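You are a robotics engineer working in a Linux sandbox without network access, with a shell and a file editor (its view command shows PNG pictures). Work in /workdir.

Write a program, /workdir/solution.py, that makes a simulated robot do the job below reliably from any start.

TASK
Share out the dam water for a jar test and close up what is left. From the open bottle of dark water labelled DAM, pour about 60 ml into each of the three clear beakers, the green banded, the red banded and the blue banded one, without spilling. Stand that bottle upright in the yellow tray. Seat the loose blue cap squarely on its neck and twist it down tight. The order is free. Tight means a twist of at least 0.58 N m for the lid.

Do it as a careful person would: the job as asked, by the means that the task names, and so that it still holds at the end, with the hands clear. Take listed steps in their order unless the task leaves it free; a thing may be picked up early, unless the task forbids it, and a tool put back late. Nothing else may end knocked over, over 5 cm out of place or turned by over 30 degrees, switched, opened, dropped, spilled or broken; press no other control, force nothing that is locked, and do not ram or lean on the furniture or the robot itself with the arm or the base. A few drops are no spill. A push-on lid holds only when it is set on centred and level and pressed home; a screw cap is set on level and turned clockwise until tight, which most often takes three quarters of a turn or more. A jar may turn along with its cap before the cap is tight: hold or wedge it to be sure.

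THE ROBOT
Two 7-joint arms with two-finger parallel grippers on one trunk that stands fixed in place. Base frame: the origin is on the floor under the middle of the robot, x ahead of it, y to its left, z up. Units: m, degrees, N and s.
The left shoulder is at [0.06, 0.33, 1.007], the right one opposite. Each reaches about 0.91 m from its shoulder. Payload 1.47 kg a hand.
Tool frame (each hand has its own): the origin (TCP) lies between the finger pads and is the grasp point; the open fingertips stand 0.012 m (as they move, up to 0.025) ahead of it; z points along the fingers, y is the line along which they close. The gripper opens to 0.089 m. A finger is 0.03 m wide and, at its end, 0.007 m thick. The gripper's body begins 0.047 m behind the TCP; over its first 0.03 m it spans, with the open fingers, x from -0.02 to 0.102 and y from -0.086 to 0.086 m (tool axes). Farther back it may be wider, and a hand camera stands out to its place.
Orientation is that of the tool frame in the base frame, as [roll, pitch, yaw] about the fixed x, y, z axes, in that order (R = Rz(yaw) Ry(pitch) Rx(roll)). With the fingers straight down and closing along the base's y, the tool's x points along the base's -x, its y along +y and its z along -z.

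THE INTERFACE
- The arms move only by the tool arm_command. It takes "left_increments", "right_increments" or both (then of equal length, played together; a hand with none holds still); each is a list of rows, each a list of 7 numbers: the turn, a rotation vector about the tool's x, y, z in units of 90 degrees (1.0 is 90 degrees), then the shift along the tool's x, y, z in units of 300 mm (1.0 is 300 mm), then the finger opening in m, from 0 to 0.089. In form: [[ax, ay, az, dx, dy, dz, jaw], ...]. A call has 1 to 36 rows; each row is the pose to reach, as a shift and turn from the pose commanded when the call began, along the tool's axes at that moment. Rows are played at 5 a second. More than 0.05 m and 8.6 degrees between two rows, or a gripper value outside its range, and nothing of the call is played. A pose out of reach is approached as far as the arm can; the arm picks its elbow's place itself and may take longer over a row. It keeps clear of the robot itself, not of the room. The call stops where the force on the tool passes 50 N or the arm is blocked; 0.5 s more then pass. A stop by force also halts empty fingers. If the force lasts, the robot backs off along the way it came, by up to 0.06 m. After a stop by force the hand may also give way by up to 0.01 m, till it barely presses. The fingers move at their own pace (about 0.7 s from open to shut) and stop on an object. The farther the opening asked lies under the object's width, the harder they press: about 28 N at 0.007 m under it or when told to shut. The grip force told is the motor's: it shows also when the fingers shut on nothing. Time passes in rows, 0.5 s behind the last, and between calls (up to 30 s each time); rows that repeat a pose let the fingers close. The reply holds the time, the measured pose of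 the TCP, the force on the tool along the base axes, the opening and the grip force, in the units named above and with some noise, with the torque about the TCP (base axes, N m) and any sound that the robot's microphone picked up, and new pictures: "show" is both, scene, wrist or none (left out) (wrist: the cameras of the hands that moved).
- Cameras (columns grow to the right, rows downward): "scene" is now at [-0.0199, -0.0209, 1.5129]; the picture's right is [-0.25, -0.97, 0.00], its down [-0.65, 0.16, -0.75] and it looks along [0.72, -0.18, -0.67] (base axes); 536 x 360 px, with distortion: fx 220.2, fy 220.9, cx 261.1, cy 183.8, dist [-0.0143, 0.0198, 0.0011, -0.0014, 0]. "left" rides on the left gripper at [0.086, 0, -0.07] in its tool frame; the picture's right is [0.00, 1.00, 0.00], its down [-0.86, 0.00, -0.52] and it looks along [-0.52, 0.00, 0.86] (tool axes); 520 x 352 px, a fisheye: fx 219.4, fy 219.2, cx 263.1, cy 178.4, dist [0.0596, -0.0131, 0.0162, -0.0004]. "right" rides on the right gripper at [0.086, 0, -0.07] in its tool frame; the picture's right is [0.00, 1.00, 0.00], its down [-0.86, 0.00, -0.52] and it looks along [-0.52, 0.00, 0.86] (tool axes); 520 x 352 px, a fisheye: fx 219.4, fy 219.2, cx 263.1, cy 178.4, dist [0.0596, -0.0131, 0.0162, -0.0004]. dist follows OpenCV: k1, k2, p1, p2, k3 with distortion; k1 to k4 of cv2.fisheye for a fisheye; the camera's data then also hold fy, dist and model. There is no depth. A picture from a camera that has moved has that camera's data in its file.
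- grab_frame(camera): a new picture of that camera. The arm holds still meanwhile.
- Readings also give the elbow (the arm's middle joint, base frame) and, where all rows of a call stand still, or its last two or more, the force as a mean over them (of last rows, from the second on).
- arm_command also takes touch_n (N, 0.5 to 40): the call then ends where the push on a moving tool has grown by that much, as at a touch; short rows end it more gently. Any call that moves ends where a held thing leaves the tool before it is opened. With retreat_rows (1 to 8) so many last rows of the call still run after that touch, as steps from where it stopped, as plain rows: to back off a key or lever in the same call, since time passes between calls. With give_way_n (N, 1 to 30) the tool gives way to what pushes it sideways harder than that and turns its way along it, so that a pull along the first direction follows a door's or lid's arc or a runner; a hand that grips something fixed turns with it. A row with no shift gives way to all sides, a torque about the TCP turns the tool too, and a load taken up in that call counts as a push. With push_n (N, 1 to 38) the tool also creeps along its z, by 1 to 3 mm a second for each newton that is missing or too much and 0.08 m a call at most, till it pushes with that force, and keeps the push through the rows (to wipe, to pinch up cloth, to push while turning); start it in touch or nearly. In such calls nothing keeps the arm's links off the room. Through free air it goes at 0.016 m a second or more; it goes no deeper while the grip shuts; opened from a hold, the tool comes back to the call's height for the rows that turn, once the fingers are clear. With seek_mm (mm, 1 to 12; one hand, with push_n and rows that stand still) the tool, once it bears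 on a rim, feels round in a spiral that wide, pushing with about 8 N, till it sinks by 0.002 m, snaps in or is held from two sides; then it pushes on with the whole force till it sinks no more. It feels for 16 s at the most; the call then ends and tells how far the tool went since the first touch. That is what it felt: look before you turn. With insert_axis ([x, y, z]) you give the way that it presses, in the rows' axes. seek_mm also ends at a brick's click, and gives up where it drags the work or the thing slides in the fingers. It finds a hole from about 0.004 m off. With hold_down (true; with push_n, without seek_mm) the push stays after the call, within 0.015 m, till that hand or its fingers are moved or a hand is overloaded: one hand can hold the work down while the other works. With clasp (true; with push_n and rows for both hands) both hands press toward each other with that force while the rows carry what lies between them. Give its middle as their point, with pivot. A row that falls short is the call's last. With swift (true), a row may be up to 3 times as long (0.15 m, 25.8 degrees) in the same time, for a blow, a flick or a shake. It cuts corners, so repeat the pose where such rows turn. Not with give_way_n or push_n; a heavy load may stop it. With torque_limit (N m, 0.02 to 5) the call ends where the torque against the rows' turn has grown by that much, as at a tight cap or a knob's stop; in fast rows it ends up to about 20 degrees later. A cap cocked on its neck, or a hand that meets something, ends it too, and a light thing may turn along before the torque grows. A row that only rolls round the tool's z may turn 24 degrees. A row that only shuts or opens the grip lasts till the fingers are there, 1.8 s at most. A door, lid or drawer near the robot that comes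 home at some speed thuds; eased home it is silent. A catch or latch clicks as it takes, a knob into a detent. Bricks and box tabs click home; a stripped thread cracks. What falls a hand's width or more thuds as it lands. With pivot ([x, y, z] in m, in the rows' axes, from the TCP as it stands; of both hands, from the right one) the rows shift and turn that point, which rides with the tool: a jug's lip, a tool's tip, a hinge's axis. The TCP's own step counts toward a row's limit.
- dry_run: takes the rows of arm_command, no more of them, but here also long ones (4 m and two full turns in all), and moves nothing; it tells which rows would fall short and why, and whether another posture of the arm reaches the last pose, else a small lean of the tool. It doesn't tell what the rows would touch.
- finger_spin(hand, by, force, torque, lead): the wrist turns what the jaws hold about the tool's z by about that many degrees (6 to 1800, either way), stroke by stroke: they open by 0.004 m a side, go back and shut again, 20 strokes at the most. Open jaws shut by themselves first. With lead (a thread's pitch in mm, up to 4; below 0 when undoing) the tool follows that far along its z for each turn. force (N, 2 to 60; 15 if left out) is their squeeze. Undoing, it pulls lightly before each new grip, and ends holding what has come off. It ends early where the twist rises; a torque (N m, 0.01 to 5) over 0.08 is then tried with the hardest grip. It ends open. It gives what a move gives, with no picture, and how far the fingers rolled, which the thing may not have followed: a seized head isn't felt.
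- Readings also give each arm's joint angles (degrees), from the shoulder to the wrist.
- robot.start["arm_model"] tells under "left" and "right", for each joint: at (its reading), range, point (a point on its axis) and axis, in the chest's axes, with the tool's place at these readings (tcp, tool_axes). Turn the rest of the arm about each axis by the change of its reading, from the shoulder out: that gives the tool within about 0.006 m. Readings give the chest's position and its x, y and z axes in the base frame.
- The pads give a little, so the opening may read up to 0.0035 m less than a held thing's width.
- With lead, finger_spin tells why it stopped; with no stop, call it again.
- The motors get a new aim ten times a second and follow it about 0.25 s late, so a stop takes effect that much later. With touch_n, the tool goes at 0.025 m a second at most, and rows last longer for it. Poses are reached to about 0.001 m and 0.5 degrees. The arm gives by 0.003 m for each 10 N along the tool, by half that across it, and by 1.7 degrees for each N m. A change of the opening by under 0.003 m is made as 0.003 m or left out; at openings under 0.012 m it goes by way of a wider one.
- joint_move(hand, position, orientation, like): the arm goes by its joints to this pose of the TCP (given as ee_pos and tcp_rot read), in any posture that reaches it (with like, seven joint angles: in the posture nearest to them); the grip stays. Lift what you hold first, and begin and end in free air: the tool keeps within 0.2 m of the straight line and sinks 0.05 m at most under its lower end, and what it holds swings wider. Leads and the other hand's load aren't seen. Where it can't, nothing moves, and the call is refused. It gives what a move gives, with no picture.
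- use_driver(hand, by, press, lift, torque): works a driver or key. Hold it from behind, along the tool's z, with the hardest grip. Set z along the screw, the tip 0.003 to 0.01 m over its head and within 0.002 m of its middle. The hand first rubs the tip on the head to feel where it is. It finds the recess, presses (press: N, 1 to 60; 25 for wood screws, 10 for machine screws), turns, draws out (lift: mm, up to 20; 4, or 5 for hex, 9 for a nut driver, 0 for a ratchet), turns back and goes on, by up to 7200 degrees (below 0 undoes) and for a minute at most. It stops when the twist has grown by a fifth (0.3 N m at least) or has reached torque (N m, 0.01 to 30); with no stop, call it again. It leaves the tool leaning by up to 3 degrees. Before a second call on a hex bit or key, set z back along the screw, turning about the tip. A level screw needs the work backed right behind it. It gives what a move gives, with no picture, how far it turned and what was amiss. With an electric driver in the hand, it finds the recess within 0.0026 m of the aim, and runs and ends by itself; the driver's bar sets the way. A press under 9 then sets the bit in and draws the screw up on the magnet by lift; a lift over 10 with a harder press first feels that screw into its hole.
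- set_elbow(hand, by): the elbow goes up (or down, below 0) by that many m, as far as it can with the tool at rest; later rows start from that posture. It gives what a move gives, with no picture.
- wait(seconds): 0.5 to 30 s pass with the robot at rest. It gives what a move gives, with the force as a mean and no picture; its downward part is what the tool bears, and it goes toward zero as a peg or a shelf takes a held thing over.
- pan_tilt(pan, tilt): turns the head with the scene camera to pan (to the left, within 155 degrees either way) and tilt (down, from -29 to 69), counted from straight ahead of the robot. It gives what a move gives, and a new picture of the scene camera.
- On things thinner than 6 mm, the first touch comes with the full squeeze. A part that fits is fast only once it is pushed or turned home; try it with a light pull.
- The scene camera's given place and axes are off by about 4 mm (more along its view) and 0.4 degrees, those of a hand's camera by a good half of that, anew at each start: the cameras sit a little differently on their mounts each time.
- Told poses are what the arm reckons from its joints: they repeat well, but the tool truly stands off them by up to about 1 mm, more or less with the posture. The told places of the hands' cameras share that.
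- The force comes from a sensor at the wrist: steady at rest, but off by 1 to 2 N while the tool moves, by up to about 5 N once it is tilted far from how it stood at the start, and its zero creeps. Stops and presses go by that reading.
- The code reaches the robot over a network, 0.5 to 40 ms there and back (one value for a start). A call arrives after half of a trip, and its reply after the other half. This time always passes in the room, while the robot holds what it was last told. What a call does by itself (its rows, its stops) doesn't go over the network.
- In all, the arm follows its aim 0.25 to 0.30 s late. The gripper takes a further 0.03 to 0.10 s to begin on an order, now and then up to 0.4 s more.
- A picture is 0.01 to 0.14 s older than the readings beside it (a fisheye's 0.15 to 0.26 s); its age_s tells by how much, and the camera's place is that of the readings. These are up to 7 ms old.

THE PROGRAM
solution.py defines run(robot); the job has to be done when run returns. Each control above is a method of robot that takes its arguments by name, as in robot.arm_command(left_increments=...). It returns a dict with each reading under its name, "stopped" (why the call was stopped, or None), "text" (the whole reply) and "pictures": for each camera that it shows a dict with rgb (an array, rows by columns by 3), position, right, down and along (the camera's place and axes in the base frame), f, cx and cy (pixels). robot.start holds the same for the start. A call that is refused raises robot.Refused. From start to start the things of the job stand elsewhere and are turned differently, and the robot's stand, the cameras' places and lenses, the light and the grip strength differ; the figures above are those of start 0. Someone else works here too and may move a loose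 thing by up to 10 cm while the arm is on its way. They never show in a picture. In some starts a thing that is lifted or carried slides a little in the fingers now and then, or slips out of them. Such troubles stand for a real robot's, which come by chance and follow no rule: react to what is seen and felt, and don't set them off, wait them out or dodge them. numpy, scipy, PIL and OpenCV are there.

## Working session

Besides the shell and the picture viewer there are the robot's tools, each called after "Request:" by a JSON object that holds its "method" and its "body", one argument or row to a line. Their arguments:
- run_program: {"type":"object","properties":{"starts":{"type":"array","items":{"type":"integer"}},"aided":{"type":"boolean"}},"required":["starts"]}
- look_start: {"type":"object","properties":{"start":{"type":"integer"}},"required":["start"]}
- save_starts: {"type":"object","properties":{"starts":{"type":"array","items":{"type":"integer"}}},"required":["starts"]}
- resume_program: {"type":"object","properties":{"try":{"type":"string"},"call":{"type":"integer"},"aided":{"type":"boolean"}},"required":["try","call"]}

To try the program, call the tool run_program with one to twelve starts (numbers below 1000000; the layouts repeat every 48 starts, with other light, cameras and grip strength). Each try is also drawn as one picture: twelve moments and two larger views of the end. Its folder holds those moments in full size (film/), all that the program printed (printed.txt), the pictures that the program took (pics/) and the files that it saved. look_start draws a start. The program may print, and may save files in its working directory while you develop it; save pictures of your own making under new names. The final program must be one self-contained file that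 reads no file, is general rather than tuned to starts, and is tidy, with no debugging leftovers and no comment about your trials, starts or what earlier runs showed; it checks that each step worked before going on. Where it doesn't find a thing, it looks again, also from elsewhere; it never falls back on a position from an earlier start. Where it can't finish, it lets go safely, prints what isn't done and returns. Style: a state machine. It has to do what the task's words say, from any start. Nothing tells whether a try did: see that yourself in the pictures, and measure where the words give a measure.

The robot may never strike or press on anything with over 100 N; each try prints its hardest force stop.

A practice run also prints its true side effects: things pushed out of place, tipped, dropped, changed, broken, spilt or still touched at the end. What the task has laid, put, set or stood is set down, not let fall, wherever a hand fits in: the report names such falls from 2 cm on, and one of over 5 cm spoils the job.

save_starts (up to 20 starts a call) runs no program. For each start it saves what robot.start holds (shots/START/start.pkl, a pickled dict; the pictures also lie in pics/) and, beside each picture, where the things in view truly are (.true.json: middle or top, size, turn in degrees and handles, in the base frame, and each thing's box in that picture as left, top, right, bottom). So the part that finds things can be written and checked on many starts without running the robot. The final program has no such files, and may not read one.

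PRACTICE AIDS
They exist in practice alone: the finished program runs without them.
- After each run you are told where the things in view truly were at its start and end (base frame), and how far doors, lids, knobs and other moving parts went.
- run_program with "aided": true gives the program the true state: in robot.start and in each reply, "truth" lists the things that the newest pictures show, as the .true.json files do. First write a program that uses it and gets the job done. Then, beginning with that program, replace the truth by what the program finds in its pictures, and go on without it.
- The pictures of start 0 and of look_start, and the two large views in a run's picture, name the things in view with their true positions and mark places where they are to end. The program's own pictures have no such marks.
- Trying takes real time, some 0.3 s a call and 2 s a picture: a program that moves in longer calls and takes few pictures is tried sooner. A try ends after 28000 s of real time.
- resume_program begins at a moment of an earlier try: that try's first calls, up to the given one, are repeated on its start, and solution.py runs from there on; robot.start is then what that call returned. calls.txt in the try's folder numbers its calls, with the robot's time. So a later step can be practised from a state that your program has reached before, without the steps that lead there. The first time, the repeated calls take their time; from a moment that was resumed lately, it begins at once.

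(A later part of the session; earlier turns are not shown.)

```bash
cd /workdir/dev; cat mkdev.sh; ./mkdev.sh; wc -l ../solution.py; diff ../solution.py clean_v6.py && echo same; cat p5_job.py
```

```text
#!/bin/bash
cd /workdir/dev; cat p0_head.py p1_vision.py p2_model.py p3_ways.py p4_hand.py p5_job.py "$@" > /workdir/solution.py; python3 -m pyflakes /workdir/solution.py 2>/dev/null; wc -l /workdir/solution.py
1694 /workdir/solution.py
1694 ../solution.py
same


# --------------------------------------------------------------------------- the job

VIEWPOINTS = (((0.47, 0.28, 1.18), 35), ((0.53, 0.16, 1.20), 45), ((0.53, 0.50, 1.20), 45))
PARKED = ((0.38, 0.58, 1.20), 35)
BURST = 40.0
TOUCH, PULL = 4, 8      # the forces that tell that a load stands, and that the cap is fast on the neck
SNUG, TWIST = 0.2, 0.72  # the torques (N m) for running the cap down and for twisting it home
HANDING_OVER = -4.5     # the worth of an errand that has to be left to the other hand
LEAST_THREAD = 100      # a cap that binds after fewer degrees is cocked
VISITS = {'survey': 10, 'recover': 10, 'take_bottle': 14, 'pour': 30, 'set_down': 10}   # else 6 each


Station = namedtuple('Station', 'worth capper grips')


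def mirrored(hand, spot):
    """A pose that is given for the left hand as place and dip, for either hand."""
    (x, y, z), dip = spot
    return Pose(np.array([x, hand.side * y, z]), tool_frame(0, dip))


def best_worth(plans):
    return plans[0].worth if plans else -math.inf


def best_at_places(plans):
    """The best worth among the plans for each place."""
    return {tuple(plan.detail.place): plan.worth for plan in reversed(plans)}


def true_centre(looks, height):
    """A circle's place from two looks (tool pose, eye, place as seen) with the tool rolled between.

    The camera sits a little off its told place.  That error turns with the tool; the circle doesn't.
    """
    design, seen = [], []
    for pose, eye, place in looks:
        sight = above(place, height) - eye
        onto_level = np.eye(3) - np.outer(sight, UP) / sight[2]
        design.append(np.c_[np.eye(2), (onto_level @ pose.R)[:2, :2]])
        seen.append(place)
    fit = np.linalg.solve(np.concatenate(design), np.concatenate(seen))
    return fit[:2], float(np.linalg.norm(fit[2:]))


class Job:
    """The state machine: each state is a method that does one step and names the next state."""

    def __init__(self, robot):
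        self.robot = robot
        self.hands = [Hand(robot, 'right'), Hand(robot, 'left')]
        self.room = Room()
        self.shares = dict.fromkeys(BEAKERS, 0.0)
        self.water, self.gauged = KEPT[1], False    # until some of it is gauged, the most there can be
        self.cap, self.turned = 'loose', 0.0
        self.views, self.bad_spots = [], []
        self.carrier = self.capper = self.cap_grips = None

    def run(self):
        state, visits = 'survey', Counter()
        while state != 'finish':
            visits[state] += 1
            state = self.attempt(state if visits[state] <= VISITS.get(state, 6) else 'give_up')
        self.report()

    def attempt(self, state):
        print(state)
        try:
            return getattr(self, state)()
        except (Stuck, self.robot.Refused) as trouble:
            print(f'  {trouble}')
            if isinstance(trouble, NoWay) and state in ('steady_bottle', 'seat_cap', 'tighten'):
                self.bad_spots.append(self.room.places['bottle'])
            return 'recover'

    def report(self):
        missing = [f'the {beaker} beaker has {self.shares[beaker]:.0f} ml' for beaker in self.unfilled()]
        missing += [] if self.cap == 'tight' else ['the cap is not tight']
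        missing += [] if self.in_tray() else ['the bottle is not in the tray']
        print('Not done: ' + '; '.join(missing) if missing else 'Done.')

    # ----- what is known

    def unfilled(self):
        return [beaker for beaker in BEAKERS if self.shares[beaker] < SHARE - 8]

    def in_tray(self):
        places = self.room.places
        return 'bottle' in places and 'tray' in places and self.room.beyond_tray(places['bottle']) < -0.04

    def other(self, hand):
        return self.hands[1 - self.hands.index(hand)]

    def next_step(self):
        """The state that goes on with the job while both hands are empty."""
        if self.unfilled():
            return 'take_bottle'
        if self.cap == 'tight':
            return 'finish' if self.in_tray() else 'take_bottle'
        stations = self.capping_stations([self.room.places['bottle']])
        if not stations:
            return 'take_bottle'
        _, self.capper, self.cap_grips = stations.popitem()[1]
        return 'take_cap' if self.cap == 'loose' else 'steady_bottle'

    # ----- looking

    def view(self, hand):
        """A hand's picture; a slide of the carried bottle that it shows counts as a change of the room."""
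        view = View(hand.picture(), hand.balls())
        if hand.has_slid(view.pic) and hand.load == 'bottle':
            self.room.changes += 1
        return view

    def drum(self):
        return 'bottle' if self.cap == 'loose' else 'closed'

    def take_in(self, view):
        """Note the things that stand in a view; their sightings by name."""
        room, seen = self.room, {}

        def note(name, sighted):
            if sighted:
                seen[name] = sighted
                room.note(name, sighted)

        for colour, sighted in see_beakers(view, room.strip(), room.places).items():
            note(colour, sighted)
        if 'bottle' in room.places or all(hand.load != 'bottle' for hand in self.hands):
            note('bottle', see_blue(view, room.strip(), self.drum(), room.places))
        if self.cap == 'loose' and all(hand.load != 'cap' for hand in self.hands):
            note('cap', see_blue(view, room.strip(), 'cap', room.places))
        note('tray', see_tray([view], room.strip(), 0.62))
        return seen

    def look(self, hand):
        return self.take_in(self.view(hand))

    def sees_change(self, hand):
        """Look; whether a thing has been moved or the carried bottle has slid."""
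        changes = self.room.changes
        self.look(hand)
        return self.room.changes != changes

    def still_there(self, hand, name, place, within):
        """Look; whether a thing is seen within a distance of its place and nothing has been moved."""
        changes = self.room.changes
        seen = self.look(hand).get(name)
        if seen is None:
            raise Stuck(f'the {name} is not in sight')
        self.room.places[name] = seen.place
        return self.room.changes == changes and apart(seen.place, place) < within

    # ----- planning

    def imagine(self, hand, ways, jaw, **load):
        return foresee(self.room, hand, ways, 'there', jaw, **load)

    def plan(self, hand, ways, start, jaw, touches):
        """The best way from where the hand is, or None.  A way that keeps failing yields to others."""
        ways = (way._replace(bonus=way.bonus - 2 * hand.repeats(way.route[-1])) for way in ways)
        plans = foresee(self.room, hand, ways, start, jaw, hand.load, hand.grip, touches, self.other(hand))
        return next((plan for plan in plans[:6] if start == 'swing' or hand.reaches(plan.route)), None)

    def plan_approach(self, hand, ways, jaw, touches):
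        """Swing a parked hand near a thing and look at it; then the best of its ways from there."""
        if hand.load is None and hand.pose.p[2] > BENCH + FREE_H - 0.01:
            plan = self.plan(hand, ways(), 'swing', jaw, touches)
            if plan:
                with contextlib.suppress(self.robot.Refused):
                    hand.swing(plan.route[0], plan.posture)
                self.look(hand)
        plan = self.plan(hand, ways(), 'here', jaw, touches)
        if plan is None:
            raise NoWay(f'the {hand.name} hand has no clear way to the {touches[0]}')
        if hand.load is None and hand.jaw != jaw:
            hand.set_jaw(jaw)
        hand.goals.append(plan.route[-1])
        return plan

    def free_spots(self):
        """Places on the front of the bench with room round them, away from where a step has failed."""
        room = self.room
        others = [place for name, place in room.places.items() if name != 'tray'] + self.bad_spots
        spots = itertools.product(room.edge + np.array([0.045, 0.075, 0.11, 0.15, 0.20]), np.arange(-0.40, 0.45, 0.035))
        return [spot for spot in spots
                if room.beyond_tray(spot) > 0.055 and all(apart(spot, place) > 0.095 for place in others)]

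    def grasp_worths(self, hand, spots, grips, lift):
        ways = (way for spot in spots for way in ways_to_grasp(hand, spot, grips, lift))
        return best_at_places(self.imagine(hand, ways, OPEN, touches=('bottle',)))

    def capping_stations(self, spots):
        """The spots where one hand can cap the bottle while the other steadies it.

        If there is none, then those where a leaning hand can at least seat the cap.
        """
        stations = self.stations_for(spots, CAP_GRIPS)
        return stations or (self.stations_for(spots, CAP_GRIPS[-1:]) if self.cap == 'loose' else {})

    def stations_for(self, spots, grips):
        stations = {}
        for capper in self.hands:
            fetch = 0.0
            if self.cap == 'loose':
                ways = ways_from_above(capper, self.room.places['cap'], CAP_H, 0.0, grips)
                fetch = best_worth(self.imagine(capper, ways, CAP_JAW, touches=('cap',)))
            if fetch == -math.inf:
                continue
            near = [spot for spot in spots if apart(spot, capper.model.points[0]) < 0.85
                    and all(apart(spot, bad) > 0.05 for bad in self.bad_spots)]
            ways = (way for spot in near
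                    for way in ways_from_above(capper, spot, CLOSED_H + CAP_H, CLOSED_H, grips[:1]))
            caps = best_at_places(self.imagine(capper, ways, CAP_JAW, touches=('bottle',)))
            for spot, hold in self.grasp_worths(self.other(capper), caps, STEADY_GRIPS, 0.0).items():
                station = Station(fetch + caps[spot] + hold, capper, grips)
                if spot not in stations or station.worth > stations[spot].worth:
                    stations[spot] = station
        return stations

    def pouring_ways(self, hand, grip, beaker):
        last = tilt_keeping(self.water + self.shares[beaker] - SHARE - (25 if self.gauged else 85))
        return ways_to_pour(hand, grip, beaker, self.room.places[beaker], last)

    def tray_ways(self, hand, grip):
        x, y, yaw = self.room.places['tray']
        for offset in itertools.product((0.0, -0.035, 0.035), (0.0, -0.02, 0.02)):
            place = (x, y) + turn(UP, yaw)[:2, :2] @ offset
            yield from ways_to_set(hand, grip, place, TRAY_FLOOR, -15 * math.hypot(*offset))

    def pouring_worth(self, hand, beaker):
        grip = CARRY_GRIPS[0][0]
        return best_worth(self.imagine(hand, self.pouring_ways(hand, grip, beaker), 2 * BOTTLE_R,
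                                       load='bottle', grip=grip, touches=(beaker,)))

    def fitness(self, hand):
        """How well a hand can take the bottle and do with it what is left to do."""
        grasps = self.grasp_worths(hand, [self.room.places['bottle']], CARRY_GRIPS, CARRY_H)
        errands = [self.pouring_worth(hand, beaker) for beaker in self.unfilled()]
        if self.cap == 'tight':
            grip = CARRY_GRIPS[0][0]
            errands.append(best_worth(self.imagine(hand, self.tray_ways(hand, grip), OPEN,
                                                   load='bottle', grip=grip, touches=('bottle',))))
        return max(grasps.values(), default=-math.inf) + sum(max(worth, HANDING_OVER) for worth in errands)

    # ----- parts of steps

    def park(self, hand):
        hand.swing(mirrored(hand, PARKED))

    def back_off(self, hand):
        """Draw a hand back: by the way it came to the bottle, else along its fingers, up and towards its shoulder."""
        if hand.load is None:
            hand.let_go()
        if hand.way_in and np.linalg.norm(hand.pose.p - hand.way_in[-1].p) < 0.01:
            hand.move(*hand.way_in[-2::-1])
            return
        if hand.pose.p[2] < BENCH + 0.17:
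            hand.move(shifted(hand.pose, -hand.pose.R[:, 2] * 0.04), within=1.0)
        for height, inward, aside in ((0.17, 0.03, 0.0), (FREE_H + 0.02, 0.07, 0.06)):
            pose = hand.pose
            if pose.p[2] < BENCH + height:
                by = np.array([0, hand.side * aside, 0]) - heading(hand.bearing(pose.p)) * inward
                hand.move(Pose(above(pose.p + by, height), pose.R), within=1.0)

    def grasp_bottle(self, hand, grips, lift):
        """Bring the open fingers round the bottle, looking on the way; the plan, or None if it has moved."""
        places = self.room.places
        plan = self.plan_approach(hand, lambda: ways_to_grasp(hand, places['bottle'], grips, lift), OPEN, ('bottle',))
        high, near, at, _ = plan.route
        hand.move(high)
        if not self.still_there(hand, 'bottle', plan.detail.place, 0.012):
            return None
        frame = Pose(above(places['bottle'], 0.0), at.R @ plan.detail.grip.R.T)
        changes = self.room.changes
        for pose, step in ((near, 0.03), (at, 0.015)):
            hand.move(shifted(pose, frame.p - above(plan.detail.place, 0.0)), step=step)
            view = self.view(hand)
            self.take_in(view)
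            lie = see_held(view.pic, frame, self.drum())
            if lie is None or np.linalg.norm(lie.shift) > 0.016 or self.room.changes != changes:
                hand.move(near, high)
                return None
            frame = shifted(frame, frame.R @ lie.shift * (1, 1, 0))
        hand.way_in = [high, near, hand.pose]
        return plan

    def come_over(self, hand, name, top, height, grips):
        """Centre the hand over a round thing by two looks; (pose to go down to, grip), or None."""
        places = self.room.places
        plan = self.plan_approach(hand, lambda: ways_from_above(hand, places[name], top, height, grips),
                                  CAP_JAW, (name,))
        high, first, second, near, at = plan.route

        def aimed(pose):
            return shifted(pose, np.r_[places[name] - plan.detail.place, 0])

        looks = []
        for route in ((high, first), (second,)):
            hand.move(*map(aimed, route), rest=2)
            if not self.still_there(hand, name, places[name], 0.012):
                hand.move(high)
                return None
            looks.append((hand.pose, hand.eye(), places[name]))
        places[name], error = true_centre(looks, top)
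        if error > 0.008:
            hand.move(high)
            return None
        grip = hand.grip if hand.load else plan.detail.grip
        at = shifted(aimed(at), at.R @ grip.R.T @ (grip.p - plan.detail.grip.p))
        hand.move(shifted(at, near.p - plan.route[-1].p), step=0.02, rest=2)
        return at, grip

    def find_lying(self):
        """The frame of the closed bottle on its side, by the survey's views and then from right over its cap."""
        room = self.room
        cap = see_fallen_cap(self.views, room.strip(), 0.002, room.places['blue'])
        if cap is None or self.cap != 'tight':
            raise Stuck('not found: bottle')
        hand = self.hands[int(cap[1] > 0)]
        self.park(self.other(hand))
        axes = tool_frame(hand.bearing(cap), 60)
        hand.swing(Pose(above(cap, 0.30) - axes @ CAMERA, axes))
        view = self.view(hand)
        cap = see_fallen_cap([view], around(cap, 0.045), 0.001, room.places['blue'])
        if cap is None:
            raise Stuck('the fallen bottle is not in sight')

        def likelihood(frame):      # the body is on the side of the cap where it shows and has room
            body = np.array([(*frame.p + frame.R[:, 2] * height, BOTTLE_R - 0.01) for height in (0.02, 0.05, 0.08)])
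            return body_contrast(view, frame) + 10 * min(np.min(list(room.gaps(body).values())), 0)

        return max((lying(cap, cap[2] + half_turn) for half_turn in (0, 180)), key=likelihood)

    def put_down(self, hand, plan):
        """Carry the load to a plan's place, lower it by touch until it stands, let go and leave.

        The hand looks shortly before the place and right over it, and gives the plan up (False)
        if things are no longer as it thought.
        """
        over, at, near, high = plan.route
        load, place = hand.load, plan.detail.place
        hand.goals.append(high)
        on_way = [pose for pose in between(hand.pose, over, 0.02, 5) if apart(pose.p, over.p) > 0.2]
        for pose in (*on_way[-1:], over):
            hand.move(pose, step=0.02)
            if self.sees_change(hand):
                return False
        hand.move(shifted(at, UP * (TRAY_H + 0.006)), step=0.02)
        stands = hand.feel(-TRAY_H - 0.018, TOUCH) or hand.feel(-SINK, TOUCH)
        if not stands or hand.pose.p[2] > at.p[2] + (0.010 if hand.drum else SINK):
            self.bad_spots.append(place)
            hand.move(over)
            raise Stuck(f'the {load} finds no footing')
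        hand.let_go()
        self.room.note(load, Sighting(place, 1.0))
        hand.move(near, high)
        self.look(hand)
        return True

    # ----- the states

    def survey(self):
        """Find everything anew with both hands' cameras, from more viewpoints if need be."""
        room = self.room = Room()
        wanted = {'bottle', 'tray', *BEAKERS} | ({'cap'} if self.cap == 'loose' else set())
        self.views = []
        for viewpoint in VIEWPOINTS:
            for hand in self.hands:
                hand.swing(mirrored(hand, viewpoint))
            views = [self.view(hand) for hand in self.hands]
            self.views += views
            room.edge = room.edge or see_bench_edge(views)
            for view in views:
                self.take_in(view)
            tray = see_tray(views, room.strip(), 0.55)
            if tray:
                room.note('tray', tray)
            missing = sorted(wanted - set(room.places))
            if not missing:
                return self.next_step()
        if missing == ['bottle']:
            return 'pick_up_fallen'
        raise Stuck('not found: ' + ', '.join(missing))

    def take_bottle(self):
        """Pick the bottle up with the hand that can do most with it."""
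        hand = self.carrier = max(self.hands, key=self.fitness)
        self.park(self.other(hand))
        plan = self.grasp_bottle(hand, CARRY_GRIPS, CARRY_H)
        if plan is None:
            return 'take_bottle'
        hand.close_on('bottle', plan.detail.grip, self.drum())
        self.room.forget('bottle')
        hand.move(shifted(hand.pose, UP * CARRY_H), step=0.015)
        self.look(hand)
        return 'pour' if self.unfilled() else 'stand_in_tray' if self.cap == 'tight' else 'set_down'

    def pour(self):
        """Give one beaker its share, taking the hardest one in reach first, while the tilt is least."""
        hand, places = self.carrier, self.room.places
        hand.check_grip()
        plans = [self.plan(hand, self.pouring_ways(hand, hand.grip, beaker), 'here', hand.width, (beaker,))
                 for beaker in self.unfilled()]
        if not all(plans):      # the bottle has to change hands: leave to the other one what it does better
            plans = [plan for plan in plans
                     if plan and plan.worth > self.pouring_worth(self.other(hand), plan.detail.beaker) - 0.5]
        plan = min(plans, key=lambda plan: plan.worth, default=None)
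        if plan is None:
            return 'set_down'
        spout, (upright, peek) = plan.detail, plan.route[:2]
        aimed = places[spout.beaker]
        hand.goals.append(plan.route[-1])
        hand.move(upright, peek, step=0.02, swing=5)
        try:
            if self.still_there(hand, spout.beaker, aimed, 0.012):
                self.fill(hand, spout)
        finally:
            if hand.load:
                hand.move(peek, upright, step=0.02)
        return 'pour'

    def fill(self, hand, spout):
        """Pour in bursts; after each the bottle is tipped back and the water in the beaker is read."""
        beaker, place = spout.beaker, self.room.places[spout.beaker]
        tilt = TILTS[0]

        def tip(to, swing):
            nonlocal tilt
            tilts = np.linspace(tilt, to, max(1, math.ceil(abs(to - tilt) / swing)) + 1)[1:]
            hand.move(*(tipped(hand.grip, place, spout, each) for each in tilts), swing=8)
            tilt = to

        hand.move(tipped(hand.grip, place, spout, tilt), step=0.02, swing=5)
        try:
            tip(np.clip(tilt_keeping(self.water) - 10, tilt, GAUGE_TILT), 4)
            if self.sees_change(hand):
                return
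            for _ in range(8):
                before = self.shares[beaker]
                wanted = min(SHARE - before, BURST)
                if wanted < 4:
                    break
                steepest = tilt_keeping(self.water - wanted - lagging(wanted))
                tip(max(tilt, tilt_keeping(self.water + 10)), 4)
                tip(steepest, 1.2)
                hand.wait(DWELL)
                tip(min(steepest - 10, GAUGE_TILT), 4)
                hand.wait(1.5)
                picture = hand.picture()
                seen = see_water(View(picture, hand.balls()), place)
                poured = wanted if seen is None else max(seen - before, 0.0)
                self.shares[beaker] += poured
                self.water -= poured
                print(f'  the {beaker} beaker has {self.shares[beaker]:.0f} ml')
                if hand.has_slid(picture) or seen is None:
                    break
                self.learn(poured, steepest)
        finally:
            if hand.load:
                tip(TILTS[0], 5)

    def learn(self, poured, steepest):
        """What is left in the bottle follows from a burst's tilt and, once water has run, from the sum too."""
        by_tilt = kept_at(steepest) + lagging(poured)
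        self.water = (by_tilt + self.water) / 2 if self.gauged else by_tilt
        self.gauged = self.gauged or poured > 8

    def set_down(self):
        """Stand the bottle on the bench where it can be capped, or else where the other hand can take it."""
        hand, spots = self.carrier, self.free_spots()
        if self.unfilled() or self.cap == 'tight':
            worths = self.grasp_worths(self.other(hand), spots, CARRY_GRIPS[:1], CARRY_H)
        else:
            worths = {spot: station.worth for spot, station in self.capping_stations(spots).items()}
        ways = (way for spot, worth in worths.items() for way in ways_to_set(hand, hand.grip, spot, bonus=worth))
        plan = self.plan(hand, ways, 'here', OPEN, ('bottle',))
        if plan is None:
            raise Stuck('no place to set the bottle down')
        return self.next_step() if self.put_down(hand, plan) else 'set_down'

    def take_cap(self):
        """Pick the cap up squarely and hold it ready beside the bottle."""
        hand = self.capper
        self.park(self.other(hand))
        found = self.come_over(hand, 'cap', CAP_H, 0.0, self.cap_grips)
        if found is None:
            return self.next_step()
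        at, grip = found
        hand.move(at, step=0.008, rest=2)
        hand.close_on('cap', grip, 'cap')
        self.room.forget('cap')
        plan = self.plan(hand, ways_to_wait(hand, grip, self.room.places['bottle']), 'here', hand.width, ('cap',))
        if plan is None:
            raise Stuck('no way to carry the cap')
        hand.move(*plan.route, step=0.02)
        return 'steady_bottle'

    def steady_bottle(self):
        """Hold the standing bottle low down, so that it can't shift or turn under the cap."""
        hand = self.other(self.capper)
        if self.capper.load is None:
            self.park(self.capper)
        plan = self.grasp_bottle(hand, STEADY_GRIPS, 0.0)
        if plan is None:
            return 'steady_bottle'
        hand.close_on('bottle', plan.detail.grip)
        return 'seat_cap' if self.cap == 'loose' else 'tighten'

    def seat_cap(self):
        """Lower the cap onto the neck and press it on; if it stays on the rim, feel round for the fit."""
        hand = self.capper
        hand.check_grip()
        found = self.come_over(hand, 'bottle', RING_H, SEATED_H, ((hand.grip, 0.0),))
        if found is None:
            return 'seat_cap'
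        clear, down = shifted(hand.pose, UP * 0.02), (-UP @ hand.pose.R).tolist()
        hand.move(shifted(found[0], UP * (MOUTH_H - SEATED_H + 0.004)), step=0.005, rest=2)
        hand.feel(SEATED_H - MOUTH_H - 0.010, TOUCH)
        for feeling in ({}, {'seek_mm': 4}):
            hand.play([hand.pose] * 6, push_n=7, insert_axis=down, **feeling)
            hand.has_slid(hand.picture(), least=0.003, depth_share=0.0)     # cap and neck ring merge in the picture
            if hand.load_height() < SEATED_H + 0.004:
                break
        if hand.load_height() < SEATED_H + 0.004 or hand.feel(0.015, PULL):
            hand.let_go()
            self.cap, self.turned = 'seated', 0.0
        hand.move(clear, step=0.015, within=0.02)
        if self.cap == 'loose':
            return 'seat_cap'
        return 'tighten' if self.cap_grips is CAP_GRIPS else 'leave_bottle'

    def tighten(self):
        """Run the cap down its thread lightly, twist it home, and prove the twist at the wrist."""
        hand = self.capper
        found = self.come_over(hand, 'bottle', SEATED_H + CAP_H, SEATED_H, CAP_GRIPS[:1])
        if found is None:
            return 'tighten'
        hand.move(found[0], step=0.008, rest=2)
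        for torque in (SNUG, TWIST, TWIST):
            turned, bound = hand.spin(720, torque=torque)
            self.turned += turned
            if bound and self.turned < LEAST_THREAD:
                return 'unscrew'
            if bound and torque > TIGHT and hand.twists_by(TIGHT + 0.06):
                self.cap = 'tight'
                break
        hand.let_go()
        hand.move(shifted(hand.pose, UP * 0.045), step=0.015, within=0.02)
        return 'leave_bottle' if self.cap == 'tight' else 'tighten'

    def unscrew(self):
        """Undo a cap that has bound too soon; it is then put down, to be gripped squarely anew."""
        hand = self.capper
        hand.spin(-540)
        if not hand.holds('cap'):
            raise Stuck('the cap does not come off')
        hand.close_on('cap', CAP_GRIPS[0][0])
        self.cap = 'loose'
        return 'recover'

    def leave_bottle(self):
        """Take first the upper hand away from the standing bottle, then the one that steadies it."""
        holder = self.other(self.capper)
        self.back_off(self.capper)
        self.park(self.capper)
        holder.let_go()
        self.back_off(holder)
        return self.next_step()

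    def stand_in_tray(self):
        """Stand the closed bottle in the tray; the survey that follows shows whether it is there."""
        hand = self.carrier
        plan = self.plan(hand, self.tray_ways(hand, hand.grip), 'here', OPEN, ('bottle',))
        if plan is None:
            return 'set_down'
        return 'survey' if self.put_down(hand, plan) else 'stand_in_tray'

    def pick_up_fallen(self):
        """Take the bottle where it leans or lies after a fall; it is then put down like any other load."""
        leaning = see_leaning(self.views, self.room.strip(), self.drum())
        if leaning:
            ways, jaw = list(ways_to_pick_up(leaning, CARRY_GRIPS, range(0, 360, 15))), OPEN
        else:
            ways, jaw = list(ways_to_pick_up(self.find_lying(), FALLEN_GRIPS, (-12, 0, 12))), FALLEN_JAW
        hand = max(self.hands, key=lambda hand: best_worth(self.imagine(hand, ways, jaw)))
        self.park(self.other(hand))
        plan = self.plan_approach(hand, lambda: ways, jaw, ('bottle',))
        high, near, at, lifted = plan.route
        hand.move(high, near, step=0.02)
        if hand.play(between(near, at, 0.003, 1) + [at], touch_n=PULL)['stopped']:
            raise Stuck('the fingers do not get round the fallen bottle')
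        hand.close_on('bottle', plan.detail.grip)
        self.room.forget('bottle')
        hand.move(lifted, step=0.015)
        return 'recover'

    def recover(self):
        """Lift the hands clear and put down what they carry, to start afresh."""
        for hand in sorted(self.hands, key=lambda hand: -hand.pose.p[2]):
            if hand.load and hand.load_height() < 0.004:
                hand.let_go()
            elif hand.load == 'cap' and hand.feel(0.015, PULL):
                hand.let_go()
                self.cap = 'seated'
            if hand.load != 'bottle':
                self.back_off(hand)
        for hand in sorted(self.hands, key=lambda hand: hand.load is not None):
            if hand.load:
                ways = [way for spot in self.free_spots() for way in ways_to_set(hand, hand.grip, spot)]
                if self.cap == 'tight':
                    ways += [way for spot in self.free_spots() if spot[0] > self.room.edge + 0.09
                             for way in ways_to_lay(hand, hand.grip, spot)]
                plan = self.plan(hand, ways, 'here', CAP_JAW if hand.load == 'cap' else OPEN, (hand.load,))
                if plan is None:
                    raise Stuck(f'no place to put the {hand.load} down')
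                if not self.put_down(hand, plan):
                    return 'recover'
            self.park(hand)
        return 'survey'

    def give_up(self):
        """Leave everything standing safely when a step keeps failing."""
        for _ in range(3):
            if self.attempt('recover') != 'recover':
                break
        return 'finish'


def run(robot):
    Job(robot).run()
```

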